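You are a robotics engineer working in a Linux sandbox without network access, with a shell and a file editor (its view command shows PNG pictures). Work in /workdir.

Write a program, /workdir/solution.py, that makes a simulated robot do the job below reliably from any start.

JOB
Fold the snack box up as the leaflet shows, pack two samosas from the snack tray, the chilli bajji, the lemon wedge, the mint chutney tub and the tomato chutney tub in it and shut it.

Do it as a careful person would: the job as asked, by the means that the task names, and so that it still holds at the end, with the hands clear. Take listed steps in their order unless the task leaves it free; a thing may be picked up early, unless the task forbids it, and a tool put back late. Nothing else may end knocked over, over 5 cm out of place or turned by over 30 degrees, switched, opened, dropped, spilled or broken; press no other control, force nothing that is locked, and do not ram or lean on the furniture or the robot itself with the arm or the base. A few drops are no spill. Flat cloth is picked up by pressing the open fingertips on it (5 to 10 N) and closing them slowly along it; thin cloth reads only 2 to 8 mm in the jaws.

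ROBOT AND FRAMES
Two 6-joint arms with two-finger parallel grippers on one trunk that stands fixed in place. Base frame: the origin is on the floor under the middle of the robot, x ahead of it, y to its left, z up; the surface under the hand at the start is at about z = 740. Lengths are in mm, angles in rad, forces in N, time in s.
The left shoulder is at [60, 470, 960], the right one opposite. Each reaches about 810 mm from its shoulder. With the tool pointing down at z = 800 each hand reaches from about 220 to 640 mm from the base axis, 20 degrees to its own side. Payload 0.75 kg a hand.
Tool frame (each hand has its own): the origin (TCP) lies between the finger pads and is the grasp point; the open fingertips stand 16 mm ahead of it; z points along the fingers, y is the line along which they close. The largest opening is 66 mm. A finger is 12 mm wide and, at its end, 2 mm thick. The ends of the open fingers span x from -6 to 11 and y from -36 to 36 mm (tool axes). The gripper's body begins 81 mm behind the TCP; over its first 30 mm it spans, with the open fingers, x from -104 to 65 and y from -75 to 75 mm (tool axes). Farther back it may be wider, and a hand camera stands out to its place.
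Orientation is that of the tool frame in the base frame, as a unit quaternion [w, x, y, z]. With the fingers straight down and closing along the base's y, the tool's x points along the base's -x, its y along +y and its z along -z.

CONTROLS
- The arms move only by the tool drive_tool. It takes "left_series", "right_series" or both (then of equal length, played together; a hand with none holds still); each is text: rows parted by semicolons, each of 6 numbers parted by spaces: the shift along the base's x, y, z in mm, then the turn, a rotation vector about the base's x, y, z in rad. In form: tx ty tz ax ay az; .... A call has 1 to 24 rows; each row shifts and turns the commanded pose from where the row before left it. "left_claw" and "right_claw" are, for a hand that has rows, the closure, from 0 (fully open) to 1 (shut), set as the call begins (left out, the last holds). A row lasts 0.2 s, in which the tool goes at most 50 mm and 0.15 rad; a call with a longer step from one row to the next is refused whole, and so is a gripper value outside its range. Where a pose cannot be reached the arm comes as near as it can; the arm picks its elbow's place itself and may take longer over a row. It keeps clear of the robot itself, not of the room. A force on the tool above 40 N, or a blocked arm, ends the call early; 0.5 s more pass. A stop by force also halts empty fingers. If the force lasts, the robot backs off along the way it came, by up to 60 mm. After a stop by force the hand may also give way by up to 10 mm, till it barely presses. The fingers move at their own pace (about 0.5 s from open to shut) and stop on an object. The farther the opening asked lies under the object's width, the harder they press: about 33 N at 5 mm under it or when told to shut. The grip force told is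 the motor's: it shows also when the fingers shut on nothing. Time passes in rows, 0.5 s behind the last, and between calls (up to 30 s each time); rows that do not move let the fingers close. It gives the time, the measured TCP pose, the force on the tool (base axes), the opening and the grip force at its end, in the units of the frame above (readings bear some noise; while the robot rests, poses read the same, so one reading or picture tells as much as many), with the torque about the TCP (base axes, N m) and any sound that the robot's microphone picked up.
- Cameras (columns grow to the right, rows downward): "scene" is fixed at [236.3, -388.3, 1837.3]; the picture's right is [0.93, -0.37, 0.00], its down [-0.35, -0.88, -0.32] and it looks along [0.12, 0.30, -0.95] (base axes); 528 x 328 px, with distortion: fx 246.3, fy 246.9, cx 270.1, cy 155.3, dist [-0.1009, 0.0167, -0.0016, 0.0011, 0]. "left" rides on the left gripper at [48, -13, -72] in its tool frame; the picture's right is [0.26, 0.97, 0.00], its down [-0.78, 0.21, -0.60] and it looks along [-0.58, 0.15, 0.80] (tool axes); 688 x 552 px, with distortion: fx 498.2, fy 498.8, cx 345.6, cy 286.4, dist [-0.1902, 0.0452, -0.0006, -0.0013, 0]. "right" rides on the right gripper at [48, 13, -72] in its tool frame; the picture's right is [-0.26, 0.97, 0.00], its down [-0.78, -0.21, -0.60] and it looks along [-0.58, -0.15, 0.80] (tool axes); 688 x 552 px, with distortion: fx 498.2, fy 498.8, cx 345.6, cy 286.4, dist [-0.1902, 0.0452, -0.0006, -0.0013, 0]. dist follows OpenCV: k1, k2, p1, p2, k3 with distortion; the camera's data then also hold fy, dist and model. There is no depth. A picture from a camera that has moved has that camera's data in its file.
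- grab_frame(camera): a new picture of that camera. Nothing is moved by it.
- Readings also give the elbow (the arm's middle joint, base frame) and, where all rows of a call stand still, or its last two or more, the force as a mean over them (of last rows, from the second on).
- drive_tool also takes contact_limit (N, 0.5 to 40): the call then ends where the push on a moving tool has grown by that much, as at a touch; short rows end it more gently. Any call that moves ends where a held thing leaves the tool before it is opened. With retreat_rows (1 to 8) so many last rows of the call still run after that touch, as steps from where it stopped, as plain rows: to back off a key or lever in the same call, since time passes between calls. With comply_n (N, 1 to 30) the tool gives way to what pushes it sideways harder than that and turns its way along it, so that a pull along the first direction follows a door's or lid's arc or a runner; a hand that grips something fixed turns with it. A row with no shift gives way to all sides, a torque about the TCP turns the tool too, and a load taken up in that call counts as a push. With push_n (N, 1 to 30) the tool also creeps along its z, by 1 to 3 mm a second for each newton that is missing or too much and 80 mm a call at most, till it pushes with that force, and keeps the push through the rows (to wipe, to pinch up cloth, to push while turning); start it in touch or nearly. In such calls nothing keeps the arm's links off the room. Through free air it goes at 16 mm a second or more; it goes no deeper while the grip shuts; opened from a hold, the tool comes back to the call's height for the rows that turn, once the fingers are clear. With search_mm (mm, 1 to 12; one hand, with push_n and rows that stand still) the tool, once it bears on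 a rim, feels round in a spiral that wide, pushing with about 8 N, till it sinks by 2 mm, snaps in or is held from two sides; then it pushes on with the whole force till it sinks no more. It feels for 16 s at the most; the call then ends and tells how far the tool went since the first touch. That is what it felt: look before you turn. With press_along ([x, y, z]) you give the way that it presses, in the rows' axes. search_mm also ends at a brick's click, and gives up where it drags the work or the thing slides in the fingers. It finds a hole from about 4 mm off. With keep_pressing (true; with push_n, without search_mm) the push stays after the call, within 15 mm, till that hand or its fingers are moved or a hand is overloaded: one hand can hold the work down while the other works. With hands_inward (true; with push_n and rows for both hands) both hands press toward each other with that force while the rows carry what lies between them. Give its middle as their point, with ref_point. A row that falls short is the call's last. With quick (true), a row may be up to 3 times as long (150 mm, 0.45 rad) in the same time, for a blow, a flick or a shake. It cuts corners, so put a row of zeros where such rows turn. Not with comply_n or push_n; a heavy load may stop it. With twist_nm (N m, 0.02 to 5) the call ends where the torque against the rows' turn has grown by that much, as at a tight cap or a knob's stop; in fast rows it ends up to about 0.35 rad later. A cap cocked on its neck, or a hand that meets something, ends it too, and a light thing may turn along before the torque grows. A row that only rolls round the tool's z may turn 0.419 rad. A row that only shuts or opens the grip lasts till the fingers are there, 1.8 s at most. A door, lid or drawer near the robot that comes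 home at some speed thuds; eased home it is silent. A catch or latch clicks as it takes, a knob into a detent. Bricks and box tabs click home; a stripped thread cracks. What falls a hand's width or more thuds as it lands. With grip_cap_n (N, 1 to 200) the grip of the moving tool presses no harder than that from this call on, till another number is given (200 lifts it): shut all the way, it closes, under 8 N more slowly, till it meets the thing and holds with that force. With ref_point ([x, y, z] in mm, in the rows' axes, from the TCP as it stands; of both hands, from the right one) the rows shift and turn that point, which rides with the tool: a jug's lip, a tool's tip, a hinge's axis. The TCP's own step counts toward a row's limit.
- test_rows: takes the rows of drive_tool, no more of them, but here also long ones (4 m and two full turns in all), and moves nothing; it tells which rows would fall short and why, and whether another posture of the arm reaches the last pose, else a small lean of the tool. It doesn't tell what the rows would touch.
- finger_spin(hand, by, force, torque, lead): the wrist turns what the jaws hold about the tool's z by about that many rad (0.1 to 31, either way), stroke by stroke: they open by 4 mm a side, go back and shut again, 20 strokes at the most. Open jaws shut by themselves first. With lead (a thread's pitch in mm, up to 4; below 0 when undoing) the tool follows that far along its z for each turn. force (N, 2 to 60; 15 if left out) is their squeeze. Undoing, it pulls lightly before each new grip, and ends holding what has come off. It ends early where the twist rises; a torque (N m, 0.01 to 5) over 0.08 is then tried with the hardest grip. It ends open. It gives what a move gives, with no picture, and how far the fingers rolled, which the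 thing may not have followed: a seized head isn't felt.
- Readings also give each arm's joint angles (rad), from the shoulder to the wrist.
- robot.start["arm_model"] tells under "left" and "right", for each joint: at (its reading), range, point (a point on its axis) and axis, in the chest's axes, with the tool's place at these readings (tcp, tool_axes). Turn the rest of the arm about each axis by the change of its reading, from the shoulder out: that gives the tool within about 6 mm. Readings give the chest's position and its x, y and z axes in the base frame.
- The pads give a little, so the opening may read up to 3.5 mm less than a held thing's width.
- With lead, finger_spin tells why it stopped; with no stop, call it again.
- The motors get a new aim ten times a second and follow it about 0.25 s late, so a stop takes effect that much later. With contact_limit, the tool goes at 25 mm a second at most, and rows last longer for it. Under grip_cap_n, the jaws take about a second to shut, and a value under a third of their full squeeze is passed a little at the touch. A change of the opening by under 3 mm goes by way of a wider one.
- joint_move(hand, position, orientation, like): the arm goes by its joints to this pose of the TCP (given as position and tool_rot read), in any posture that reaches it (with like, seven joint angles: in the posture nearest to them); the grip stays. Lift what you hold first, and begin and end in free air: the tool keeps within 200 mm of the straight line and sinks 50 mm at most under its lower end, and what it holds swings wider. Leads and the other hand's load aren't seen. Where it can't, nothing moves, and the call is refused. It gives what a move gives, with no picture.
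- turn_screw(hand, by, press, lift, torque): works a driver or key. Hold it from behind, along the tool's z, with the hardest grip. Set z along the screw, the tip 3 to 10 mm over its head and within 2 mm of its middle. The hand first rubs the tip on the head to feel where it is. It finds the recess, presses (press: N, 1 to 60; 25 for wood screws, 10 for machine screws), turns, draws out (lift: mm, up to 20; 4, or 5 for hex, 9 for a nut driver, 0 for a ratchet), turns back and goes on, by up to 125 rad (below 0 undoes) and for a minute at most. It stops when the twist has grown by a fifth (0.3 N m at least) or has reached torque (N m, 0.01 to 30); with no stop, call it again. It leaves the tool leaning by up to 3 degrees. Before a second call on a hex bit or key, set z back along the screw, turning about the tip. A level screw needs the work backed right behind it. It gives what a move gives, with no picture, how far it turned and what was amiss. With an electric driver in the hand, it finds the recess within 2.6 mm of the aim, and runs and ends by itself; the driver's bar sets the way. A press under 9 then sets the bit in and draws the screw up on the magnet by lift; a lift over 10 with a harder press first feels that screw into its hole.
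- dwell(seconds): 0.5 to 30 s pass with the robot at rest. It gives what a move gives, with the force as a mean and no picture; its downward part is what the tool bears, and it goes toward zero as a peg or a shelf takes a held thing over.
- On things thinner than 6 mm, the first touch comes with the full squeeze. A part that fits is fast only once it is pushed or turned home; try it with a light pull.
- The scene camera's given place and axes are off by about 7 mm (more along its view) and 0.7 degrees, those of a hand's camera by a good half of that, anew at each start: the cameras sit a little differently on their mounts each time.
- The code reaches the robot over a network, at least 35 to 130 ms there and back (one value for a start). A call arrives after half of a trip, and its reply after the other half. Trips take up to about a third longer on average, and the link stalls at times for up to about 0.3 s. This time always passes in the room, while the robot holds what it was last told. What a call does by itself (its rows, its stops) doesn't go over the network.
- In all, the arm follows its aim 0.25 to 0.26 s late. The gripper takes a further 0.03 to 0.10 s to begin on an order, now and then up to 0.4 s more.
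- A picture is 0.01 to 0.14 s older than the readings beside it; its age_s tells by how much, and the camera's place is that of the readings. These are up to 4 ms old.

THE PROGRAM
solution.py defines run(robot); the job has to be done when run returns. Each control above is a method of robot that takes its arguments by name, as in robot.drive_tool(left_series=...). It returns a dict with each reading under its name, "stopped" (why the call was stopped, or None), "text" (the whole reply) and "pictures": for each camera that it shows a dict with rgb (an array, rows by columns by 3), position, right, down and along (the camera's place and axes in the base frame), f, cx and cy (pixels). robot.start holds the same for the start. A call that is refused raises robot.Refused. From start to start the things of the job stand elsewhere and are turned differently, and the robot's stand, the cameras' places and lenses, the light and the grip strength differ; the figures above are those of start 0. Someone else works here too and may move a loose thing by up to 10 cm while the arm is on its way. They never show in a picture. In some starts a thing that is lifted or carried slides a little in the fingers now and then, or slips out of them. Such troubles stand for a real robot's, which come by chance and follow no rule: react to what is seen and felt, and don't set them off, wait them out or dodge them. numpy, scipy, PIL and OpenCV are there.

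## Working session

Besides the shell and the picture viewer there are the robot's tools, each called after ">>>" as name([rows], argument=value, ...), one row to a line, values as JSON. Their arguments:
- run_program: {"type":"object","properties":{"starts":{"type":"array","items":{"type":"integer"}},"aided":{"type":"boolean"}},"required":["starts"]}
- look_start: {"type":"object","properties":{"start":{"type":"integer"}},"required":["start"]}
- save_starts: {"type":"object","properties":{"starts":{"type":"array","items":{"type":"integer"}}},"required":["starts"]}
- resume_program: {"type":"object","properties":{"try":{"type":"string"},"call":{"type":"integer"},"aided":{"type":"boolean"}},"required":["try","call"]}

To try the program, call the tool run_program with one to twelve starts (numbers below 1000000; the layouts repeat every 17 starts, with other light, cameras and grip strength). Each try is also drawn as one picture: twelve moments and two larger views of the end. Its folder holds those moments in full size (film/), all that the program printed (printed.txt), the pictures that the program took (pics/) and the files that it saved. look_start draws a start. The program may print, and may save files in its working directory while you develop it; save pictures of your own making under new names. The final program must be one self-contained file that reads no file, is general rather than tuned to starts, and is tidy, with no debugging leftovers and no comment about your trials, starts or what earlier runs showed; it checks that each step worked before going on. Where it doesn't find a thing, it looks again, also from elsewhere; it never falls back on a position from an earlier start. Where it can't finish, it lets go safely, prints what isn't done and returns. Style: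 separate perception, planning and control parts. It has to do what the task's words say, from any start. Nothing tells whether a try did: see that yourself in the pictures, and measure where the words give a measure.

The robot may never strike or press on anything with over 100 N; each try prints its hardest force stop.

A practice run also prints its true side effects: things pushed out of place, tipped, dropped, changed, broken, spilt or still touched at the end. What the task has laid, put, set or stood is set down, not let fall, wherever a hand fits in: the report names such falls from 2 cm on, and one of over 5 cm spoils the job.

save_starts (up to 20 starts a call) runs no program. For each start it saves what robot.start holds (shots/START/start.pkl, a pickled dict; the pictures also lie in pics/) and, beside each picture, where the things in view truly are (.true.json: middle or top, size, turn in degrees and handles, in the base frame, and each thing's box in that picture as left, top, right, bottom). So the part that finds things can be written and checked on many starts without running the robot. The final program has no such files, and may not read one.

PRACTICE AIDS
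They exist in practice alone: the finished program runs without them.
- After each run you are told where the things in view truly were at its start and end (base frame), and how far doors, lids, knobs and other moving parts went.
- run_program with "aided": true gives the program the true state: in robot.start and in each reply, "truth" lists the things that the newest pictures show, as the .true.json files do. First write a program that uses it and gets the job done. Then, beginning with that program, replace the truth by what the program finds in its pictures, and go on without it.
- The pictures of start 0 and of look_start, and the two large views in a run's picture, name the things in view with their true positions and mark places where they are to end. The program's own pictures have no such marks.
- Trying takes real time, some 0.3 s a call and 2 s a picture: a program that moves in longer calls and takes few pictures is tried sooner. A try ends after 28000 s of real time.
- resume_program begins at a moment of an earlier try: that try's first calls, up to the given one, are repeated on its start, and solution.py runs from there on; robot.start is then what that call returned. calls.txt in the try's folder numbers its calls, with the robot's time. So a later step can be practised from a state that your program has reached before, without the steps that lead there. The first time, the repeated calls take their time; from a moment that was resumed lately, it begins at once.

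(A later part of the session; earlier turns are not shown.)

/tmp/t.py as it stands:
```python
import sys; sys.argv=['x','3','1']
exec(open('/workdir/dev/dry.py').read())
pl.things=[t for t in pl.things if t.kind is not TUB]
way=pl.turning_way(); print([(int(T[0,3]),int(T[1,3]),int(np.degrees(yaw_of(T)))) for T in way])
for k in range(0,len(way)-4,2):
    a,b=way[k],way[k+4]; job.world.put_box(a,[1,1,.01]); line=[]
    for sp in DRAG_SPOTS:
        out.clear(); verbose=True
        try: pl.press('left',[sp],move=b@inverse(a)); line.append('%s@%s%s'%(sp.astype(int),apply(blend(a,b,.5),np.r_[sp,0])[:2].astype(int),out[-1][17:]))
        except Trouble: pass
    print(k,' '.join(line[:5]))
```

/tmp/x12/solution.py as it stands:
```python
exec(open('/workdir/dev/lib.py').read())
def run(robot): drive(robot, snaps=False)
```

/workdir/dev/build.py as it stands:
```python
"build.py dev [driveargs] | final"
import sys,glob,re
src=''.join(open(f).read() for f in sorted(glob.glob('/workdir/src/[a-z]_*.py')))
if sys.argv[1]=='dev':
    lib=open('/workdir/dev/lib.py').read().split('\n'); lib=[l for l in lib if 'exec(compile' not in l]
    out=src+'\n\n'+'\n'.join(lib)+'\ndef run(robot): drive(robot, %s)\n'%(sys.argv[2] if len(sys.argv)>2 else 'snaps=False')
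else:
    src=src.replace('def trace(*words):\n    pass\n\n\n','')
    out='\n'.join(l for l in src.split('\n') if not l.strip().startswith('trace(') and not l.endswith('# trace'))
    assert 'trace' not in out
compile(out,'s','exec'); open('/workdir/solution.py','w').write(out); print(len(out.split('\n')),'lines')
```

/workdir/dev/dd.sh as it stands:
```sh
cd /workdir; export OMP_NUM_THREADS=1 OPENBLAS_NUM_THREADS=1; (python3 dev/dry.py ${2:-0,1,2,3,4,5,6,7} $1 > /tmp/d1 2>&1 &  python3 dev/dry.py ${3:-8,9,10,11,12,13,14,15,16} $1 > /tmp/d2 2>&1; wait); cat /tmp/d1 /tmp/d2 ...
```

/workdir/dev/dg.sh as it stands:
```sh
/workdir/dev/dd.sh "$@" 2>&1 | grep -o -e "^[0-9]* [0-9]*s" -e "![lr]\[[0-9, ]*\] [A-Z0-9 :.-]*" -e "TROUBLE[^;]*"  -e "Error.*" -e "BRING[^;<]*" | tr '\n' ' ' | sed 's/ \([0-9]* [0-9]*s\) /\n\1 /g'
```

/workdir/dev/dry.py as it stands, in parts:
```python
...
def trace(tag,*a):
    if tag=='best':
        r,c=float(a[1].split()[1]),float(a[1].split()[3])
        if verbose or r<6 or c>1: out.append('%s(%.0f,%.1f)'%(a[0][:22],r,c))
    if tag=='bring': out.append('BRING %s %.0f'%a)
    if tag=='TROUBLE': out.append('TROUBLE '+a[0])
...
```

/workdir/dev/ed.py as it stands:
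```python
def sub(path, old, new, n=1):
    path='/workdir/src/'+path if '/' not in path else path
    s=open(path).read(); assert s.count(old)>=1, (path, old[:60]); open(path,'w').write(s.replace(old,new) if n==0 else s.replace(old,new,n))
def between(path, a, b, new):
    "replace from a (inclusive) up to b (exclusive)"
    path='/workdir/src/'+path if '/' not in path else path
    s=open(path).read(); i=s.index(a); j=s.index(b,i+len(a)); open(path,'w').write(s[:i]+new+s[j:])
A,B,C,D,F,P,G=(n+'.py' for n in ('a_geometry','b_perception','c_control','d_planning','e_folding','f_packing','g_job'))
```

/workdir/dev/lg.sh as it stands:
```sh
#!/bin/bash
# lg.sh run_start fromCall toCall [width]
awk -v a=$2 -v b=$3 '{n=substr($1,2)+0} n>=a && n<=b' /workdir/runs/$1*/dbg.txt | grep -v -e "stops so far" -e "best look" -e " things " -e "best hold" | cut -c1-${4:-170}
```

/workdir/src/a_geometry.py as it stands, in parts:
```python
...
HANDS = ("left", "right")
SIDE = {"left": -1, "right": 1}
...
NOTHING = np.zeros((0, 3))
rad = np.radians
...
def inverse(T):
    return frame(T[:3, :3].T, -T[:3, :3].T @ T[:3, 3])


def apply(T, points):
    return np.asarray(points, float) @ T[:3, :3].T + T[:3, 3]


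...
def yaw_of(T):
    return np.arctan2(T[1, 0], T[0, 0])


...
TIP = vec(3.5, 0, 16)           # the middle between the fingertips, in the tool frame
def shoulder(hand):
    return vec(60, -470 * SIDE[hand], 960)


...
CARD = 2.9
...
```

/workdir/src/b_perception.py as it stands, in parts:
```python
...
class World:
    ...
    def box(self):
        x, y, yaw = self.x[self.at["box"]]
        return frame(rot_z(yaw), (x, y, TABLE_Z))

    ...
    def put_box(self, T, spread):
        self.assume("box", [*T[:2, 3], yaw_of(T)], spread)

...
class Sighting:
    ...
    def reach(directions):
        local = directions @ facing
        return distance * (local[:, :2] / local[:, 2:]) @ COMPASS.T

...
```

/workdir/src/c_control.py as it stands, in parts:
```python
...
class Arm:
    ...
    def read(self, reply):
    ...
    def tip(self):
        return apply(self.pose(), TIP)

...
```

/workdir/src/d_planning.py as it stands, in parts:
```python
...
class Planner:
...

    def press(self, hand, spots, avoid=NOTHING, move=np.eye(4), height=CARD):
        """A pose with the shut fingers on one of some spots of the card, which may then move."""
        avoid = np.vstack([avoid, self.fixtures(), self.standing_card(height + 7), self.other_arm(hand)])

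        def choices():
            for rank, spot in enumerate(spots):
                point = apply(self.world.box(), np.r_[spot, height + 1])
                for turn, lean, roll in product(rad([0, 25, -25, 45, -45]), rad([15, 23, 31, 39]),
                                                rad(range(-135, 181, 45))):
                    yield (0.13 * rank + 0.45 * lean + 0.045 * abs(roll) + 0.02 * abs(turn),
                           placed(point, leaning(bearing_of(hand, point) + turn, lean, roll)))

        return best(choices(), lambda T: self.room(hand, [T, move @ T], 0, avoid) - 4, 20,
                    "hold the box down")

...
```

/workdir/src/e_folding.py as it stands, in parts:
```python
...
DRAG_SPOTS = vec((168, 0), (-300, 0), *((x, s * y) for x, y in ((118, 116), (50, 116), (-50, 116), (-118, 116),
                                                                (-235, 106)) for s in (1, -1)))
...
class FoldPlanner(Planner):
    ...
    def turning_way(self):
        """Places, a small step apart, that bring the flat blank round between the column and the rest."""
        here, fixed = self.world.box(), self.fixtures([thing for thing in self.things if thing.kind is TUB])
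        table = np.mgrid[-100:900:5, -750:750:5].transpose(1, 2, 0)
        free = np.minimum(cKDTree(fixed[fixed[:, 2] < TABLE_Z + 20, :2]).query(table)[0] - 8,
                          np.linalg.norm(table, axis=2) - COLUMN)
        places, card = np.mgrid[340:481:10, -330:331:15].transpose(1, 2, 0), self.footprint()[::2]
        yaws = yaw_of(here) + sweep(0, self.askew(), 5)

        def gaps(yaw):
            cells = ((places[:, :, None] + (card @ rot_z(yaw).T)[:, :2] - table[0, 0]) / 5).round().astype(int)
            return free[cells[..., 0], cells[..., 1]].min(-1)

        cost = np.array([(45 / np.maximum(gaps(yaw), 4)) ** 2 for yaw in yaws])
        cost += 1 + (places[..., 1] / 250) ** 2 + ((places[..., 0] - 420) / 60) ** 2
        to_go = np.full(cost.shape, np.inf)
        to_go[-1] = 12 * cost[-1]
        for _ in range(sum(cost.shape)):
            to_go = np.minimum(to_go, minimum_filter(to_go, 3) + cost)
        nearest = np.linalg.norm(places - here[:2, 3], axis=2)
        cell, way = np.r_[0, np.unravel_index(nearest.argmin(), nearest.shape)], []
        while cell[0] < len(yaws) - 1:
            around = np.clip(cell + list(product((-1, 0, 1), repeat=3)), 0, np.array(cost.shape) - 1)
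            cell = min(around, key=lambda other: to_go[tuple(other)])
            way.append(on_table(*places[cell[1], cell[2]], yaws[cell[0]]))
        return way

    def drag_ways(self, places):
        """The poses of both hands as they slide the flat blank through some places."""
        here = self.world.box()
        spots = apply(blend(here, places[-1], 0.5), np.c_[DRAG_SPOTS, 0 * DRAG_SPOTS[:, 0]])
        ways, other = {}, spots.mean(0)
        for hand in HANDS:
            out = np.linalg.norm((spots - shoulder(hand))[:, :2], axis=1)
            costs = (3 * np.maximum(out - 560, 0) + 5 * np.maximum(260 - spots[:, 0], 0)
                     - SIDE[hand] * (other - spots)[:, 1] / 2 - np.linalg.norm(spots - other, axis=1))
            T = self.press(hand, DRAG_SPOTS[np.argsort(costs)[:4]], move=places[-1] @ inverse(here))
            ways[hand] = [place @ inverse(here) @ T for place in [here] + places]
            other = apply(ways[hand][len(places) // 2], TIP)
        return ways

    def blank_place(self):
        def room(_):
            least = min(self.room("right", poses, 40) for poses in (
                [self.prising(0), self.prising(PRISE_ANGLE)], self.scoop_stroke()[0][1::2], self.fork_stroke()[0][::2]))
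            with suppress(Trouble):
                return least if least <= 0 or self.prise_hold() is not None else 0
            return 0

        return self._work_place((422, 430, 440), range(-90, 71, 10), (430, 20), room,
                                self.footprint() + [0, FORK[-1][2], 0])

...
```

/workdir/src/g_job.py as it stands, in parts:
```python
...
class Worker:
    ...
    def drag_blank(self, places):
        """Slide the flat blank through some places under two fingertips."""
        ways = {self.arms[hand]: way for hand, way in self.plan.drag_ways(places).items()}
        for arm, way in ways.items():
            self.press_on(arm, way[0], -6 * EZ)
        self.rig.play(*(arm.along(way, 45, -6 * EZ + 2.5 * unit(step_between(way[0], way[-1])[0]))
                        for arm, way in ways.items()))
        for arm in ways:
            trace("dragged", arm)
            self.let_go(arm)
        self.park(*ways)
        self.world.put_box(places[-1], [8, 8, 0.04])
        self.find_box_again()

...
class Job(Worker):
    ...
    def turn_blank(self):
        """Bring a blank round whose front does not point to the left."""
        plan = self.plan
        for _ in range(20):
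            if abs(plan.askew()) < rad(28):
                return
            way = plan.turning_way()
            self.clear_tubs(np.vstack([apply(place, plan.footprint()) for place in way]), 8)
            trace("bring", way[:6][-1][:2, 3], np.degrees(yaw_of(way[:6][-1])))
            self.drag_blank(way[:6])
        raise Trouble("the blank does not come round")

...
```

```bash
cd /workdir; python - <<'E'
exec(open('dev/ed.py').read())
sub(D,'def press(self, hand, spots, avoid=NOTHING, move=np.eye(4), height=CARD):','def press(self, hand, spots, avoid=NOTHING, move=np.eye(4), height=CARD, most_lean=40):')
sub(D,'rad([15, 23, 31, 39]),','rad(range(15, most_lean, 8)),')
sub(F,'move=places[-1] @ inverse(here))','move=places[-1] @ inverse(here), most_lean=56)')
sub(F,'cost += 1 + (places[..., 1] / 250) ** 2 + ((places[..., 0] - 420) / 60) ** 2','cost += 1 + (places[..., 1] / 215) ** 6 + ((places[..., 0] - 420) / 45) ** 2')
E
sed -i "s/move=b@inverse(a))/move=b@inverse(a),most_lean=56)/" /tmp/t.py; python /tmp/t.py;  python dev/dry.py 3 3 -v
```

```text
3 0s 
[(420, -210, -61), (410, -225, -56), (400, -240, -51), (410, -255, -46), (400, -270, -41), (400, -255, -36), (400, -255, -31), (400, -270, -26), (390, -285, -22), (390, -270, -17), (380, -255, -12), (380, -240, -7), (380, -240, -2), (380, -225, 2), (380, -210, 7), (370, -195, 12), (370, -180, 16), (360, -165, 21), (360, -150, 26), (360, -135, 31), (360, -135, 36), (370, -150, 41), (370, -135, 46), (370, -120, 51), (380, -135, 55), (380, -120, 60), (380, -120, 65), (390, -135, 70), (390, -120, 75), (390, -105, 80), (400, -120, 85), (400, -105, 89)]
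0 [-118  116]@[426 -75](12,0.3) [-235  106]@[345   9](20,0.1)
2 [-118  116]@[388 -82](19,0.2) [-235  106]@[294 -12](20,0.2)
4 [-118  116]@[ 355 -116](12,0.3)
6 [-50 116]@[ 387 -128](5,0.4) [-118  116]@[ 324 -103](18,0.3)
8 [-118  116]@[ 294 -124](3,0.4)
10 [-50 116]@[ 335 -114](12,0.3) [-118  116]@[ 267 -111](11,0.3)
12 [ 50 116]@[410 -88](3,0.4) [-50 116]@[ 310 -101](10,0.2) [-118  116]@[ 243 -109](7,0.3)
14 [118 116]@[449 -34](4,0.4) [ 50 116]@[384 -54](15,0.2) [-50 116]@[288 -83](15,0.3)
16 [118 116]@[418   0](20,0.2) [ 50 116]@[357 -31](20,0.2) [-50 116]@[268 -76](17,0.2)
18 [168   0]@[500 -42](2,0.4) [118 116]@[391  20](20,0.1) [ 50 116]@[336 -19](20,0.1) [-50 116]@[255 -78](20,0.2)
20 [168   0]@[486 -13](14,0.3) [118 116]@[368  30](20,0.1) [ 50 116]@[320 -18](20,0.1) [-50 116]@[251 -90](20,0.2)
22 [168   0]@[469  11](20,0.3) [118 116]@[345  35](20,0.1) [ 50 116]@[306 -21](20,0.1) [-50 116]@[ 250 -103](20,0.2)
24 [168   0]@[454  25](20,0.2) [118 116]@[327  27](20,0.1) [ 50 116]@[299 -34](20,0.1) [-50 116]@[ 258 -125](20,0.4)
26 [168   0]@[432  42](20,0.1) [118 116]@[307  23](20,0.1) [ 50 116]@[290 -42](20,0.1) [-50 116]@[ 265 -139](13,0.4)
3 10s  <2> move the mint chutney (7,2.6); carry the mint chutney(12,1.6); look at the work(15,0.0); move the tomato chutne(7,1.3); carry the tomato chutn(12,1.4); BRING [ 400. -255.] -37; hold the box down(20,0.2); look at the work(15,0.5); BRING [ 380. -240.] -7; hold the box down(10,0.4); BRING [ 360. -165.] 22; hold the box down(5,0.3); hold the box down(20,0.1); look at the work(15,0.3); BRING [ 370. -120.] 51; hold the box down(20,0.4); BRING [ 390. -105.] 80; hold the box down(14,0.6); hold the box down(9,0.3); hold the box down(12,0.5); hold the box down(10,0.5); hold the box down(13,0.3); make room for the work(9,0.5); BRING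 [430.   0.] 96; hold the box down(20,0.3); make room for the work(9,0.0) <3> push a side up(20,0.3); hold the box down(20,0.1); look at the work(15,0.0)
```

```bash
cd /workdir; python - <<'E'
exec(open('dev/ed.py').read())
sub(F,'cost += 1 + (places[..., 1] / 215) ** 6 + ((places[..., 0] - 420) / 45) ** 2','cost += 1 + ((places - [420, 0]) ** 2 / [45 ** 2, 200 ** 2]).sum(2) + (places[..., 1] / 235) ** 6')
between(F,'    def drag_ways(self, places):','    def blank_place(self):','''    def drag_ways(self, places):
        """The poses of both hands as they slide the flat blank through some places, as far as they reach."""
        moves = [np.eye(4)] + [place @ inverse(self.world.box()) for place in places]
        spots = apply(places[len(places) // 2], np.c_[DRAG_SPOTS, np.zeros(len(DRAG_SPOTS))])[:, :2]
        ways, other = {}, spots.mean(0)
        for hand in HANDS:
            out, apart = (np.linalg.norm(spots - point[:2], axis=1) for point in (shoulder(hand), other))
            costs = (3 * np.maximum(out - 560, 0) + 5 * np.maximum(260 - spots[:, 0], 0)
                     + SIDE[hand] * spots[:, 1] / 2 - apart)
            try:
                T = self.press(hand, DRAG_SPOTS[np.argsort(costs)[:4]], move=moves[-1], most_lean=56)
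            except Trouble:
                if len(places) == 1:
                    raise
                return self.drag_ways(places[:-1])
            ways[hand] = [move @ T for move in moves]
            other = apply(ways[hand][len(places) // 2], TIP)[:2]
        return ways

''')
sub(G,"self.world.put_box(places[-1], [8, 8, 0.04])","self.world.put_box(places[len(ways[self.left]) - 2], [8, 8, 0.04])")
sub(G,"""            trace("bring", way[:6][-1][:2, 3], np.degrees(yaw_of(way[:6][-1])))
            self.drag_blank(way[:6])""","""            trace("bring", way[:5][-1][:2, 3], np.degrees(yaw_of(way[:5][-1])))
            self.drag_blank(way[:5])""")
s=open('dev/dry.py').read()
s=s.replace("    if tag=='bring':","    if tag=='dragged' and verbose: out.append('%s%s'%(a[0].hand[0],apply(inverse(job.world.box()),a[0].tip())[:2].astype(int)))\n    if tag=='bring':"); open('dev/dry.py','w').write(s)
E
python dev/dry.py 3 2 -v | sed 's/look at the work([0-9.,]*); //g; s/hold the box down/h/g'; bash dev/dg.sh 2 2>&1 | cut -c1-250
```

```text
3 10s  <2> move the mint chutney (7,2.3); carry the mint chutney(12,1.6); move the tomato chutne(7,1.1); carry the tomato chutn(12,1.4); BRING [ 400. -270.] -42; h(20,0.1); h(20,0.2); l[-201  -42]; r[213  -7]; BRING [ 390. -270.] -17; h(15,0.4); h(20,0.4); l[-162   50]; r[145  62]; BRING [ 380. -195.] 7; h(9,0.5); l[-125  153]; r[123  11]; BRING [ 360. -120.] 32; h(20,0.5); h(20,0.3); l[-12 203]; r[-70 -77]; BRING [370. -75.] 56; l[ 91 187]; r[ -27 -121]; BRING [390. -75.] 80; l[164  52]; r[-159 -210]; h(14,0.6); h(9,0.3); h(12,0.5); h(10,0.5); h(13,0.3); make room for the work(9,0.5); BRING [430.   0.] 96; l[242  18]; r[-208 -108]; make room for the work(9,0.0)
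0 3s BRING [430.  30.] 90
1 3s BRING [430.  50.] 90
2 3s BRING [430.  20.] 90
3 10s BRING [ 400. -270.] -42 BRING [ 390. -270.] -17 BRING [ 380. -195.] 7 BRING [ 360. -120.] 32 BRING [370. -75.] 56 BRING [390. -75.] 80 BRING [430.   0.] 96
4 3s BRING [430.  20.] 90
5 3s BRING [430.  20.] 90
6 3s BRING [430.  20.] 90
7 4s BRING [430. -40.] 90
8 2s 9 4s BRING [430. -20.] 90
10 2s 11 3s BRING [430.  20.] 90
12 4s BRING [422.   0.] 90
13 3s BRING [430.  20.] 90
14 4s BRING [430.  10.] 90
15 3s BRING [430.  20.] 90
16 3s BRING [422.  60.] 90 
```

```bash
cd /workdir; python dev/build.py dev "resume=('069_start20',2), last=3, snaps=False, tries=2"
```

```text
3079 lines
```

>>> resume_program(try="069_start20", call=43, aided=true)

```text
start 20: the program ran to its end; ended at 676 s after 237 calls; force stops 0; side effects: none; picture: runs/073_start20/film.png
truly, at the start (base frame, mm): snack box middle [429.0, -191.0, 741.0], turned 29.0 degrees; samosa middle [325.0, 375.0, 762.0], turned -99.0 degrees; snack box inside top [428.0, -189.0, 743.0], turned 29.0 degrees; samosa middle [324.0, 443.0, 762.0], turned -159.0 degrees; chilli bajji middle [395.0, 302.0, 756.0], turned -69.0 degrees; lemon wedge middle [343.0, 276.0, 755.0], turned -59.0 degrees; mint chutney tub middle [241.0, -328.0, 755.0], turned 162.0 degrees; tomato chutney tub middle [362.0, -452.0, 755.0], turned -133.0 degrees; snack box back wall middle [371.0, -85.0, 741.0], turned to -0.0 degrees (shut 90.0, open 0.0); snack box lid flap middle [263.0, 114.0, 741.0], turned to 0.0 degrees (shut 90.0, open 0.0); snack box left side middle [323.0, -249.0, 741.0], turned to 0.0 degrees (shut 90.0, open 0.0); snack box right lid wing middle [412.0, 72.0, 741.0], turned to 0.0 degrees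 (shut 90.0, open 0.0); snack box left back ear middle [266.0, -143.0, 741.0], turned to 0.0 degrees (shut 90.0, open 0.0); snack box lid middle [316.0, 17.0, 741.0], turned to 0.0 degrees (shut 90.0, open 0.0); snack box right side middle [535.0, -133.0, 741.0], turned to 0.0 degrees (shut 90.0, open 0.0); snack box right back ear middle [477.0, -28.0, 741.0], turned to 0.0 degrees (shut 90.0, open 0.0)
truly, at the end (base frame, mm): snack box middle [398.0, -19.0, 741.0], turned 179.0 degrees; samosa middle [325.0, 375.0, 762.0], turned -99.0 degrees; snack box inside top [398.0, -21.0, 743.0], turned 179.0 degrees; samosa middle [324.0, 443.0, 762.0], turned -159.0 degrees; chilli bajji middle [395.0, 302.0, 756.0], turned -69.0 degrees; lemon wedge middle [343.0, 276.0, 755.0], turned -59.0 degrees; mint chutney tub middle [327.0, -539.0, 755.0], turned 162.0 degrees; tomato chutney tub middle [422.0, -544.0, 755.0], turned -135.0 degrees; snack tray middle [344.0, 352.0, 746.0], turned -159.0 degrees; snack box lid flap middle [394.0, -366.0, 742.0], turned to 0.2 degrees (shut 90.0, open 0.0); snack box right lid wing middle [285.0, -257.0, 742.0], turned to 0.2 degrees (shut 90.0, open 0.0); snack box lid middle [396.0, -255.0, 742.0], turned to -0.0 degrees (shut 90.0, open 0.0); snack box left lid wing middle [506.0, -259.0, 742.0], turned to 1.3 degrees (shut 90.0, open 0.0); snack box right back ear middle [295.0, -138.0, 765.0], turned to -7.5 degrees (shut 90.0, open 0.0); snack box inner wall middle [400.0, 156.0, 742.0], turned to 0.1 degrees (shut 90.0, open 0.0); snack box back wall middle [397.0, -140.0, 742.0], turned to 0.0 degrees (shut 90.0, open 0.0)
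truly, parts that move: snack box back wall turns from 90 (shut) to 0 (open) degrees: -0 at the start, -0 to 7.8 on the way, 0 at the end; snack box lid flap turns from 90 (shut) to 0 (open) degrees: 0 at the start, 0 to 0.2 on the way, 0.2 at the end; snack box left side turns from 90 (shut) to 0 (open) degrees: 0 at the start, 0 to 139 on the way, 82.5 at the end; snack box right lid wing turns from 90 (shut) to 0 (open) degrees: 0 at the start, 0 to 0.3 on the way, 0.2 at the end; snack box left back ear turns from 90 (shut) to 0 (open) degrees: 0 at the start, -9.3 to 0.2 on the way, -0.9 at the end; snack box lid turns from 90 (shut) to 0 (open) degrees: 0 at the start, -0.4 to 0.1 on the way, -0 at the end; snack box right side turns from 90 (shut) to 0 (open) degrees: 0 at the start, 0 to 143.2 on the way, 85 at the end; snack box right back ear turns from 90 (shut) to 0 (open) degrees: 0 at the start, -19.9 to 0.3 on the way, -7.5 at the end
```

```bash
cd /workdir; bash dev/lg.sh 073_start20 43 500 130 | grep -v "best \|look l\|hold [lr]" | head -90
```

```text
[43] ==== STEP 2 fold the near side up wall 0 cpu 1
[49] gripped r [  31. -230.    7.] lag [-1.2  0.3  1. ] ex [-0. -0.  4.] w 45.4 sq 6
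[51] carried r [ 255. -253.   54.] lag [ 1.7 -0.1 -0.9] ex [ 1.  1. -4.] w 45.3 sq 7
[53] down r [ 255. -254.    7.] lag [ 1.4  1.1 -0.1] ex [ 2.  1. -5.] w 45.6 sq 6
[68] gripped r [ 193. -183.    7.] lag [2.1 0.7 1. ] ex [ 0. -1.  3.] w 45.4 sq 7
[70] carried r [ 304. -174.   51.] lag [0.8 0.9 1.8] ex [-1. -2.  5.] w 45.4 sq 7
[72] down r [ 304. -174.    7.] lag [ 0.3  0.8 -0.5] ex [-1. -1. -0.] w 45.4 sq 8
[78] bring [ 400. -270.] -41.838893413554885
[83] dragged l [-203.  -46.    6.] lag [-1.   1.7 -2.4] ex [-1. -2. -6.] w 0.1 sq 19
[85] dragged r [213. -10.   5.] lag [-1.9  1.2 -1.2] ex [ 2.  2. -9.] w 0.0 sq 19
[96] look r 87/89 at 407 -263 -45 err 1.3 0.3 0.1  | 
[96] bring [ 380. -285.] -21.09695781024121
[101] dragged l [-161.   23.    5.] lag [ 2.3  0.6 -1.2] ex [-2. -1. -4.] w 0.1 sq 18
[103] dragged r [150.  37.   5.] lag [-0.2 -2.3 -1.2] ex [-1.  1. -6.] w 0.2 sq 17
[114] look r 66/71 at 389 -273 -26 err 2.6 0.3 0.1  | 
[114] bring [ 380. -225.] -2.0282833951320596
[120] dragged l [-186.   94.    5.] lag [ 2.1  2.2 -1.5] ex [-1. -2. -8.] w 0.1 sq 17
[122] dragged r [126. -15.   5.] lag [ 0.1 -3.3 -1.4] ex [-1.  1. -5.] w 0.0 sq 19
[134] look r 58/61 at 383 -233 -4 err 1.5 0.2 0.2  | 
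[134] bring [ 360. -165.] 20.607002147444817
[140] dragged l [-123.  151.    5.] lag [ 1.2 -0.7 -1.5] ex [-1. -2. -9.] w 0.1 sq 18
[142] dragged r [132.   8.   5.] lag [-4.4  1.4 -1.4] ex [-0.  3. -7.] w 0.2 sq 18
[154] look r 75/86 at 365 -172 19 err 0.2 0.7 1.0  | 
[154] bring [ 370. -105.] 42.45238124319627
[159] dragged l [ 91. 215.   7.] lag [-3.1  0.7 -3.1] ex [-1.  1. -8.] w 0.0 sq 18
[161] dragged r [-35. -88.   6.] lag [ 0.  -4.4 -2.3] ex [ 2. -2. -5.] w 0.0 sq 17
[172] look r 115/120 at 375 -106 40 err 0.6 1.5 0.3  | 
[172] bring [370. -60.] 62.69744069094853
[177] dragged l [ 92. 191.   7.] lag [-2.3 -0.3 -2.9] ex [ -2.  -1. -11.] w 0.0 sq 19
[179] dragged r [ -37. -112.    5.] lag [-1.4 -2.3 -1.3] ex [ 1. -1. -6.] w 0.0 sq 18
[190] look r 114/118 at 373 -63 59 err 1.1 2.3 0.7  | 
[190] bring [390. -75.] 81.23960711874116
[195] dragged l [156.  39.   7.] lag [-1.1  3.1 -3.4] ex [-2.  1. -9.] w 0.1 sq 17
[197] dragged r [ -68. -174.    5.] lag [ 0.1  2.6 -1.6] ex [ 2. -1. -6.] w 0.0 sq 17
[208] look r 136/140 at 382 -72 77 err 2.2 2.5 0.2  | 
[208] bring [430. -10.] 90.0
[213] dragged l [235.   3.   7.] lag [ 0.3  2.7 -3.4] ex [  2.  -1. -10.] w 0.1 sq 19
[215] dragged r [-222. -106.    6.] lag [ 1.5  5.1 -2.1] ex [ 2. -0. -7.] w 0.1 sq 18
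[226] look r 145/149 at 433 -11 90 err 3.5 2.6 0.3  | 
[230] look r 55/56 at 434 -11 90 err 4.2 3.6 1.2  | 
[233] prised r [ 30.  71. 125.] lag [-0.4 -0.4  2.8] ex [-2. -7.  2.] w 66.0 sq 0
[237] edge r [-44. 121.  26.] lag [-0.8 -0.1 -0.2] ex [ 1. -1. -1.] w 66.0 sq 0
[242] forked r [-45.  89.  84.] lag [-0.1  0.3 -0.8] ex [ 0. -0.  0.] w 12.4 sq 0
[246] bent r [-44. 144.  15.] lag [-0.6 10.6 -5.5] ex [ 1.  3. -7.] w 13.4 sq 8
[252] pushed r [-42.  38.  27.] lag [-2.6 -4.3 -4.2] ex [  3.  -6. -10.] w 66.0 sq 1
[260] look r 100/105 at 397 -14 90 err 4.4 4.6 0.3 side+=82 fear+=-7 bear+=-5 | Rbear=-8 Rside=85 Lside=16 Rfear=-8
[261] ==== STEP 3 fold both sides up wall 904 cpu 16
[265] look r 78/79 at 398 -15 90 err 4.9 4.3 0.2  | 
[270] pushed r [-45. -42.  31.] lag [ 0.1  8.2 -8.3] ex [ 2.  2. -8.] w 66.2 sq 1
[279] look r 100/103 at 397 -14 90 err 5.6 4.8 1.0 side+=84 side-=79 | Lside=82 Lwing=1
[280] ==== END wall 1006 cpu 18
```

```bash
cd /workdir; ls runs | tail -3; python - <<'E'
import cv2,glob,numpy as np
fs=sorted(glob.glob('runs/073_start20/film/*.png'))
ims=[cv2.imread(f)[0:330,200:640] for f in (fs[0],fs[3],fs[5],fs[-1])]
cv2.imwrite('v/a.png',np.vstack([np.hstack(ims[:2]),np.hstack(ims[2:])]))
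E
```

```text
071_start46
072_start20
073_start20
```

View /workdir/v/a.png

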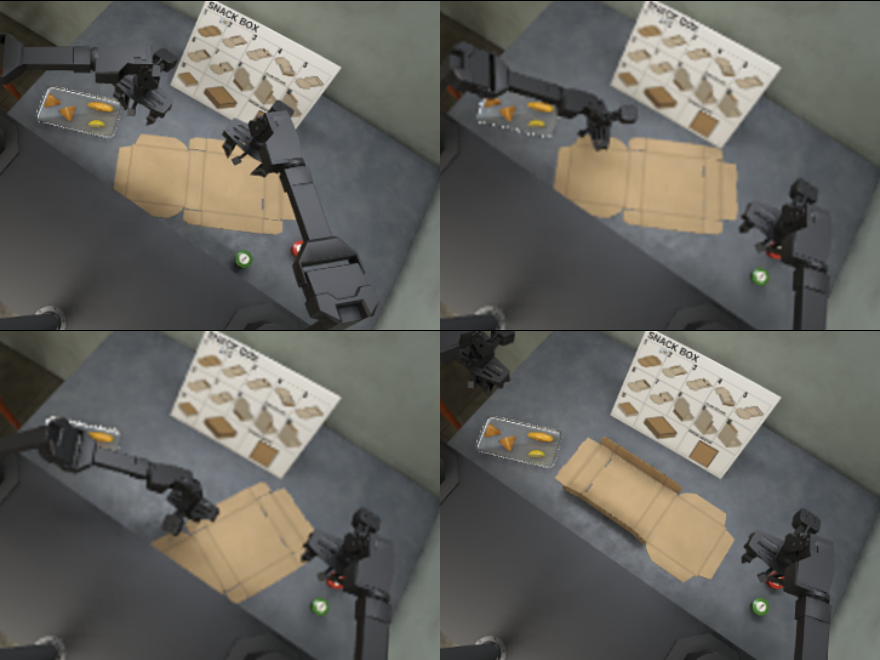

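```bash
cd /workdir; python dev/build.py final; python - <<'E'
import ast,re,collections
s=open('solution.py').read(); t=ast.parse(s)
words=collections.Counter(re.findall(r'[A-Za-z_]\w*',s))
for n in ast.walk(t):
    if isinstance(n,(ast.FunctionDef,ast.ClassDef)) and words[n.name]<2 and not n.name.startswith('__'): print('unused def',n.name)
    if isinstance(n,ast.Name) and isinstance(n.ctx,ast.Store) and words[n.id]<2: print('unused name',n.id,n.lineno)
    if isinstance(n,ast.Attribute) and isinstance(n.ctx,ast.Store) and len(re.findall(r'\.%s\b'%n.attr,s))<2: print('unused attr',n.attr,n.lineno)
    if isinstance(n,ast.alias) and words[(n.asname or n.name)]<2: print('unused import',n.name)
for f in ast.walk(t):
    if isinstance(f,ast.FunctionDef):
        st={n.id for n in ast.walk(f) if isinstance(n,ast.Name) and isinstance(n.ctx,ast.Store)}|{a.arg for a in f.args.args}
        ld={n.id for n in ast.walk(f) if isinstance(n,ast.Name) and isinstance(n.ctx,ast.Load)}
        u=st-ld-{'_','self'}
        if u: print('unused local',f.name,u)
for i,l in enumerate(s.split('\n')):
    if len(l)>120: print('long',i+1,len(l),l.strip()[:60])
E
python -m pyflakes solution.py 2>&1 | head
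```

```text
2917 lines
unused def run
unused def exerted
long 2077 121 return best(((height / 70 + fall - 0.9 + abs(aside) / 150 + 
python3.13: No module named pyflakes
```

```bash
cd /workdir; sed -n 1,330p src/b_perception.py
```

```text
# ======================================================================================
# Perception
# ======================================================================================

class View:
    """One picture, with the maps that the fits use."""

    def __init__(self, camera, picture, q=None, opening=OPEN):
        self.camera, self.q, self.opening = camera, q, opening
        self.lens = Lens(picture)
        self.rgb = np.asarray(picture["rgb"])
        smooth = cv2.GaussianBlur(self.rgb.astype(np.float32), (0, 0), 0.8)
        self.smooth = smooth
        self.tan = np.log((smooth[..., 0] + 25) / (smooth[..., 2] + 25))
        self.light = np.log(smooth.mean(2) + 25)
        size = 3 if camera == "scene" else 9
        dark = (smooth.max(2) < 62) & (self.tan < 0.3)
        dark = cv2.morphologyEx(dark.astype(np.uint8), cv2.MORPH_OPEN, np.ones((size, size)))
        self.hidden = cv2.dilate(dark, np.ones((size + 2, size + 2)))


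def sample(image, pixels, order=1):
    return map_coordinates(image, [pixels[..., 1], pixels[..., 0]], order=order, mode="nearest")


def strongest_steps(response, count):
    """Sub-pixel places (from the middle) and heights of the highest peaks in each row."""
    middle = response[:, 1:-1]
    peaks = np.where((middle >= response[:, :-2]) & (middle > response[:, 2:]), middle, 0)
    best = np.argsort(-peaks, axis=1)[:, :count]
    a, b, c = (np.take_along_axis(response, best + k, 1) for k in (0, 1, 2))
    place = best + 1 - response.shape[1] // 2 + np.clip(
        0.5 * (a - c) / np.minimum(a - 2 * b + c, -1e-9), -0.5, 0.5)
    return place, np.take_along_axis(peaks, best, 1)


def nominal_mount(hand):
    s = SIDE[hand]
    along = unit([-0.5775, -0.153 * s, 0.802])
    right = vec(-0.256 * s, 0.9667, 0)
    right = unit(right - along * (along @ right))
    return frame(np.array([right, np.cross(along, right), along]).T, [48.4, 12.8 * s, -72.3])


def finger_edges(opening):
    """Points on the fingers' outlines (tool frame), directions along them and into them."""
    points, along, into = [], [], []
    for s in (-1, 1):
        def at(x, y, z):
            return vec(x, s * (opening / 2 + y), z)
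        for a, b, first, last in ((at(-1.05, 0, 16), at(-21.15, 5.5, -40), 0.1, 0.9),
                                  (at(8.7, 2, 16), at(16.05, 17.5, -20), 0.06, 0.75),
                                  (at(8.7, 0, 16), at(-1.05, 0, 16), 0.2, 0.8)):
            for u in np.linspace(first, last, 10):
                p = a + u * (b - a)
                points.append(p)
                along.append(unit(b - a))
                into.append(at(2, 2 + 0.15 * (16 - p[2]), p[2] - 6) - p)
    return np.array(points), np.array(along), np.array(into)


def outline_samples(spacing):
    """Points round every panel: panel, flat place, outward direction, weight, and if on a crease."""
    rows = []
    shapes = [(name, p.outline, {*p.creased, len(p.outline) - 1}, True) for name, p in PANELS.items()]
    for name, outline, creased, solid in shapes + [("floor", slot, (), False) for slot in SLOTS]:
        for i, (a, b) in enumerate(zip(outline, np.roll(outline, -1, 0))):
            length = np.linalg.norm(b - a)
            if length < 8:
                continue
            out = vec(b[1] - a[1], a[0] - b[0]) / length
            if inside_polygon(((a + b) / 2 + out * 0.5)[None], outline)[0] == solid:
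                out = -out
            count = max(2, int(length / spacing / (1 + (i in creased))))
            for u in np.linspace(2.5 / length, 1 - 2.5 / length, count):
                rows.append((name, a + u * (b - a), out, min(1.0, 4 / count), i in creased))
    return [np.array(column) for column in zip(*rows)]


EDGE_PANEL, EDGE_PLACE, EDGE_OUT, EDGE_WEIGHT, EDGE_CREASED = outline_samples(6.0)


class World:
    """A Kalman filter over the box, its creases, the arms' errors and the cameras' mounts."""

    LOCAL = vec(0.8, 0.8, 0.8, 0.003, 0.003, 0.003)     # what the arm model leaves unexplained

    def __init__(self, scene_picture):
        self.scene = given_camera_pose(scene_picture)
        self.forget()

    def forget(self):
        spreads = {"box": [300, 300, 3], "scene": [7, 7, 10, 0.012, 0.012, 0.012]}
        for hand in HANDS:
            spreads[hand, "joints"] = rad([1, 1, 1, 2.5, 2.5, 3])
            spreads[hand, "stand"] = [1.5, 1.5, 1.2, 0.002, 0.002, 0.002]
            spreads[hand, "local"] = self.LOCAL
            spreads[hand, "mount"] = [3.5, 3.5, 3.5, 0.005, 0.005, 0.005]
        spreads.update({name: [1e-4] for name in CREASES})
        self.at, first = {}, 0
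        for key, spread in spreads.items():
            self.at[key] = slice(first, first + len(spread))
            first += len(spread)
        self.x = np.zeros(first)
        self.P = np.diag(np.concatenate(list(spreads.values())) ** 2)
        self.last_seen_from = {}
        self.locked = set()             # creases that the tabs hold fast

    # ---- what the state says ---------------------------------------------------------

    def _nudge(self, key):
        v = self.x[self.at[key]]
        return frame(rot(v[3:]), v[:3])

    def _stand(self, hand):
        middle = frame(p=(420, 0, TABLE_Z))
        return middle @ self._nudge((hand, "stand")) @ inverse(middle)

    def box(self):
        x, y, yaw = self.x[self.at["box"]]
        return frame(rot_z(yaw), (x, y, TABLE_Z))

    def angle(self, name):
        return self.x[self.at[name]][0]

    def angles(self):
        return {name: self.angle(name) for name in CREASES}

    def frames(self, **angles):
        """The panels' frames; some creases may be given other angles."""
        return panel_frames(self.box(), {**self.angles(), **angles})

    def spread(self, key):
        return np.sqrt(np.diag(self.P)[self.at[key]])

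    def tool(self, hand, q):
        """Where the tool truly is when the joints read q."""
        return (self._stand(hand) @ forward(hand, q + self.x[self.at[hand, "joints"]])
                @ self._nudge((hand, "local")))

    def readings_for(self, hand, T):
        """What the joints read when the tool truly is at T (None out of reach)."""
        q = joints_for(hand, inverse(self._stand(hand)) @ T @ inverse(self._nudge((hand, "local"))))
        return None if q is None else q - self.x[self.at[hand, "joints"]]

    def mount(self, hand):
        v, nominal = self.x[self.at[hand, "mount"]], nominal_mount(hand)
        return frame(rot(v[3:]) @ nominal[:3, :3], nominal[:3, 3] + v[:3])

    def camera(self, view):
        if view.camera == "scene":
            v = self.x[self.at["scene"]]
            return frame(rot(v[3:]) @ self.scene[:3, :3], self.scene[:3, 3] + v[:3])
        return self.tool(view.camera, view.q) @ self.mount(view.camera)

    # ---- changes that the robot knows of ---------------------------------------------

    def assume(self, key, value, spread):
        at = self.at[key]
        self.x[at] = value
        self.P[at, :] = 0
        self.P[:, at] = 0
        self.P[at, at] = np.diag(np.atleast_1d(spread) ** 2.0)

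    def put_box(self, T, spread):
        self.assume("box", [*T[:2, 3], yaw_of(T)], spread)

    @contextmanager
    def supposing(self, box=None, **angles):
        """For a while, take the box or some of its creases to be elsewhere."""
        state = self.x.copy()
        if box is not None:
            self.x[self.at["box"]] = [*box[:2, 3], yaw_of(box)]
        for name, angle in angles.items():
            self.x[self.at[name]] = angle
        try:
            yield
        finally:
            self.x = state

    def loosen(self, key, spread):
        self.P[self.at[key], self.at[key]] += np.diag(np.atleast_1d(spread) ** 2.0)

    def jostle(self):
        """The box has been handled: it and its loose panels may have shifted a little."""
        self.loosen("box", [1.5, 1.5, 0.008])
        for name in set(CREASES) - self.locked:
            self.loosen(name, rad(1.5 if 0.1 < abs(self.angle(name)) else 0.3))

    def _arm_moved(self, view):
        T, before = forward(view.camera, view.q), self.last_seen_from.get(view.camera)
        self.last_seen_from[view.camera] = T
        if before is not None:
            shift, turn = step_between(before, T)
            keep = 0.95 * np.exp(-np.linalg.norm(shift) / 200 - np.linalg.norm(turn))
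            at = self.at[view.camera, "local"]
            self.x[at] *= keep
            self.P[at, :] *= keep
            self.P[:, at] *= keep
            self.loosen((view.camera, "local"), self.LOCAL * np.sqrt(1 - keep ** 2))

    # ---- derivatives -----------------------------------------------------------------

    def _camera_jacobian(self, view, points, gradient):
        """Change of gradient . (point as the camera sees it) with each state."""
        J = np.zeros((len(points), len(self.x)))

        def rigid(key, centre, axes):
            J[:, self.at[key]] = -np.c_[gradient @ axes, np.cross(points - centre, gradient) @ axes]

        eye = self.camera(view)[:3, 3]
        if view.camera == "scene":
            rigid("scene", eye, np.eye(3))
            return J
        hand = view.camera
        tool, joints, axes = arm_chain(hand, view.q + self.x[self.at[hand, "joints"]])
        rigid((hand, "stand"), vec(420, 0, TABLE_Z), np.eye(3))
        rigid((hand, "local"), tool[:3, 3], tool[:3, :3])
        rigid((hand, "mount"), eye, tool[:3, :3])
        J[:, self.at[hand, "joints"]] = -np.array(
            [np.cross(points - p, gradient) @ a for p, a in zip(joints, axes)]).T
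        return J

    def _box_jacobian(self, frames, panels, points, gradient):
        J = np.zeros((len(points), len(self.x)))
        J[:, self.at["box"]] = np.c_[gradient[:, :2],
                                     np.cross(points - frames["floor"][:3, 3], gradient)[:, 2]]
        for name in set(panels):
            rows = panels == name
            for crease in lineage(name):
                T, panel = frames[crease], PANELS[crease]
                J[rows, self.at[crease].start] = (
                    np.cross(points[rows] - apply(T, panel.pivot), gradient[rows])
                    @ (T[:3, :3] @ panel.axis))
        return J

    # ---- fitting edges ---------------------------------------------------------------

    def _fit(self, measure, widest, guess=0.0):
        """Iterated update from edge searches; gives the last search and which points agree."""
        x0, P0 = self.x.copy(), self.P.copy()
        self.x = x0 + guess
        found = None
        for reach in [r for r in (60, 40, 26, 16, 10, 6, 4) if r <= widest]:
            found = measure(P0, reach)
            if found is None:
                self.x = x0
                return None, None
            J, places, heights, noise, weight = (found[k] for k in
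                                                 ("J", "places", "heights", "noise", "weight"))
            start = self.x.copy()
            for tolerance in (reach / 2, reach / 4, reach / 6):
                miss = places - (J @ (self.x - start))[:, None]
                scale = np.maximum(noise, tolerance)[:, None]
                belief = heights / (1 + (miss / scale) ** 2)
                pick = belief.argmax(1)[:, None]
                w = weight * np.take_along_axis(belief, pick, 1)[:, 0] / scale[:, 0] ** 2
                target = np.take_along_axis(places, pick, 1)[:, 0] + J @ (start - x0)
                P = np.linalg.solve(np.eye(len(x0)) + P0 @ (J.T * w) @ J, P0)
                self.x = x0 + P @ (J.T @ (w * target))
        self.P = (P + P.T) / 2
        miss = abs(places - (J @ (self.x - start))[:, None])
        return found, ((miss < 2 * noise[:, None]) & (heights > 0.3)).any(1)

    @staticmethod
    def _across(view, Q, along, outward):
        """Pixels of edge points (camera frame), outward normals and their gradients."""
        uv = view.lens.pixels(Q)
        tangent = view.lens.pixels(Q + 0.3 * along) - uv
        normal = np.c_[-tangent[:, 1], tangent[:, 0]]
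        normal /= np.maximum(np.linalg.norm(normal, axis=1, keepdims=True), 1e-9)
        side = (normal * (view.lens.pixels(Q + 0.3 * outward) - uv)).sum(1)
        normal *= np.where(side < 0, -1, 1)[:, None]
        gradient = np.array([((view.lens.pixels(Q + 0.1 * e) - uv) * normal).sum(1) / 0.1
                             for e in np.eye(3)]).T
        return uv, normal, gradient

    def see_fingers(self, views):
        """Find a camera's place on its hand from the open fingers' outlines; gives the share seen.

        In the mean of several pictures the fingers stay sharp and what lies behind them evens out.
        """
        view, hand, light = views[0], views[0].camera, np.mean([view.light for view in views], 0)
        points, along, into = finger_edges(OPEN)

        def measure(_, reach):
            C = self.mount(hand)
            R = C[:3, :3]
            uv, normal, gradient = self._across(view, apply(inverse(C), points), along @ R, -into @ R)
            line = uv[:, None] + np.arange(-reach, reach + 1)[None, :, None] * normal[:, None]
            profile = sample(light, line)
            darkest = np.percentile(sample(light, uv), 10)
            response = np.gradient(profile, axis=1) * (np.roll(profile, 3, 1) < darkest + 0.7)
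            places, heights = strongest_steps(response, 3)
            gradient = gradient @ R.T
            J = np.zeros((len(points), len(self.x)))
            J[:, self.at[hand, "mount"]] = -np.c_[gradient, np.cross(points - C[:3, 3], gradient)]
            return dict(J=J, places=places, heights=np.clip(heights / 0.1 - 0.3, 0, 1),
                        noise=np.full(len(points), 0.6), weight=np.full(len(points), 0.3))

        dark = np.clip(light - np.percentile(light, 8), 0, 0.6)

        def contrast(shift):
            Q = apply(inverse(shifted(self.mount(hand), shift)), [points, points + 0.3 * into])
            edge, inside = view.lens.pixels(Q)
            step = 12 * (inside - edge) / np.linalg.norm(inside - edge, axis=1, keepdims=True)
            return (sample(dark, edge - step) - sample(dark, edge + step)).sum()

        guess = np.zeros(len(self.x))
        guess[self.at[hand, "mount"]][:3] = max(product(range(-12, 13, 2), repeat=3), key=contrast)
        _, agree = self._fit(measure, 26, guess)
        return agree.mean()

    def covered(self, view):
        """Mask of the part of a picture that the robot itself covers."""
        if view.camera == "scene":
            return view.hidden
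        mask = np.zeros(view.light.shape, np.uint8)
        to_camera = inverse(self.mount(view.camera))
        for s in (-1, 1):
            corners = FINGER * [1, s, 1] + [0, s * view.opening / 2, 0]
            pairs = (corners[:, None] + corners[None]).reshape(-1, 3) / 2
            uv = view.lens.pixels(apply(to_camera, pairs))
            cv2.fillConvexPoly(mask, cv2.convexHull(np.clip(uv, -2000, 2000).astype(np.int32)), 1)
        return cv2.dilate(mask, np.ones((9, 9)))

    def _box_edges(self, view, frames):
        """The edges that this view should show, each on the face turned to the camera."""
```

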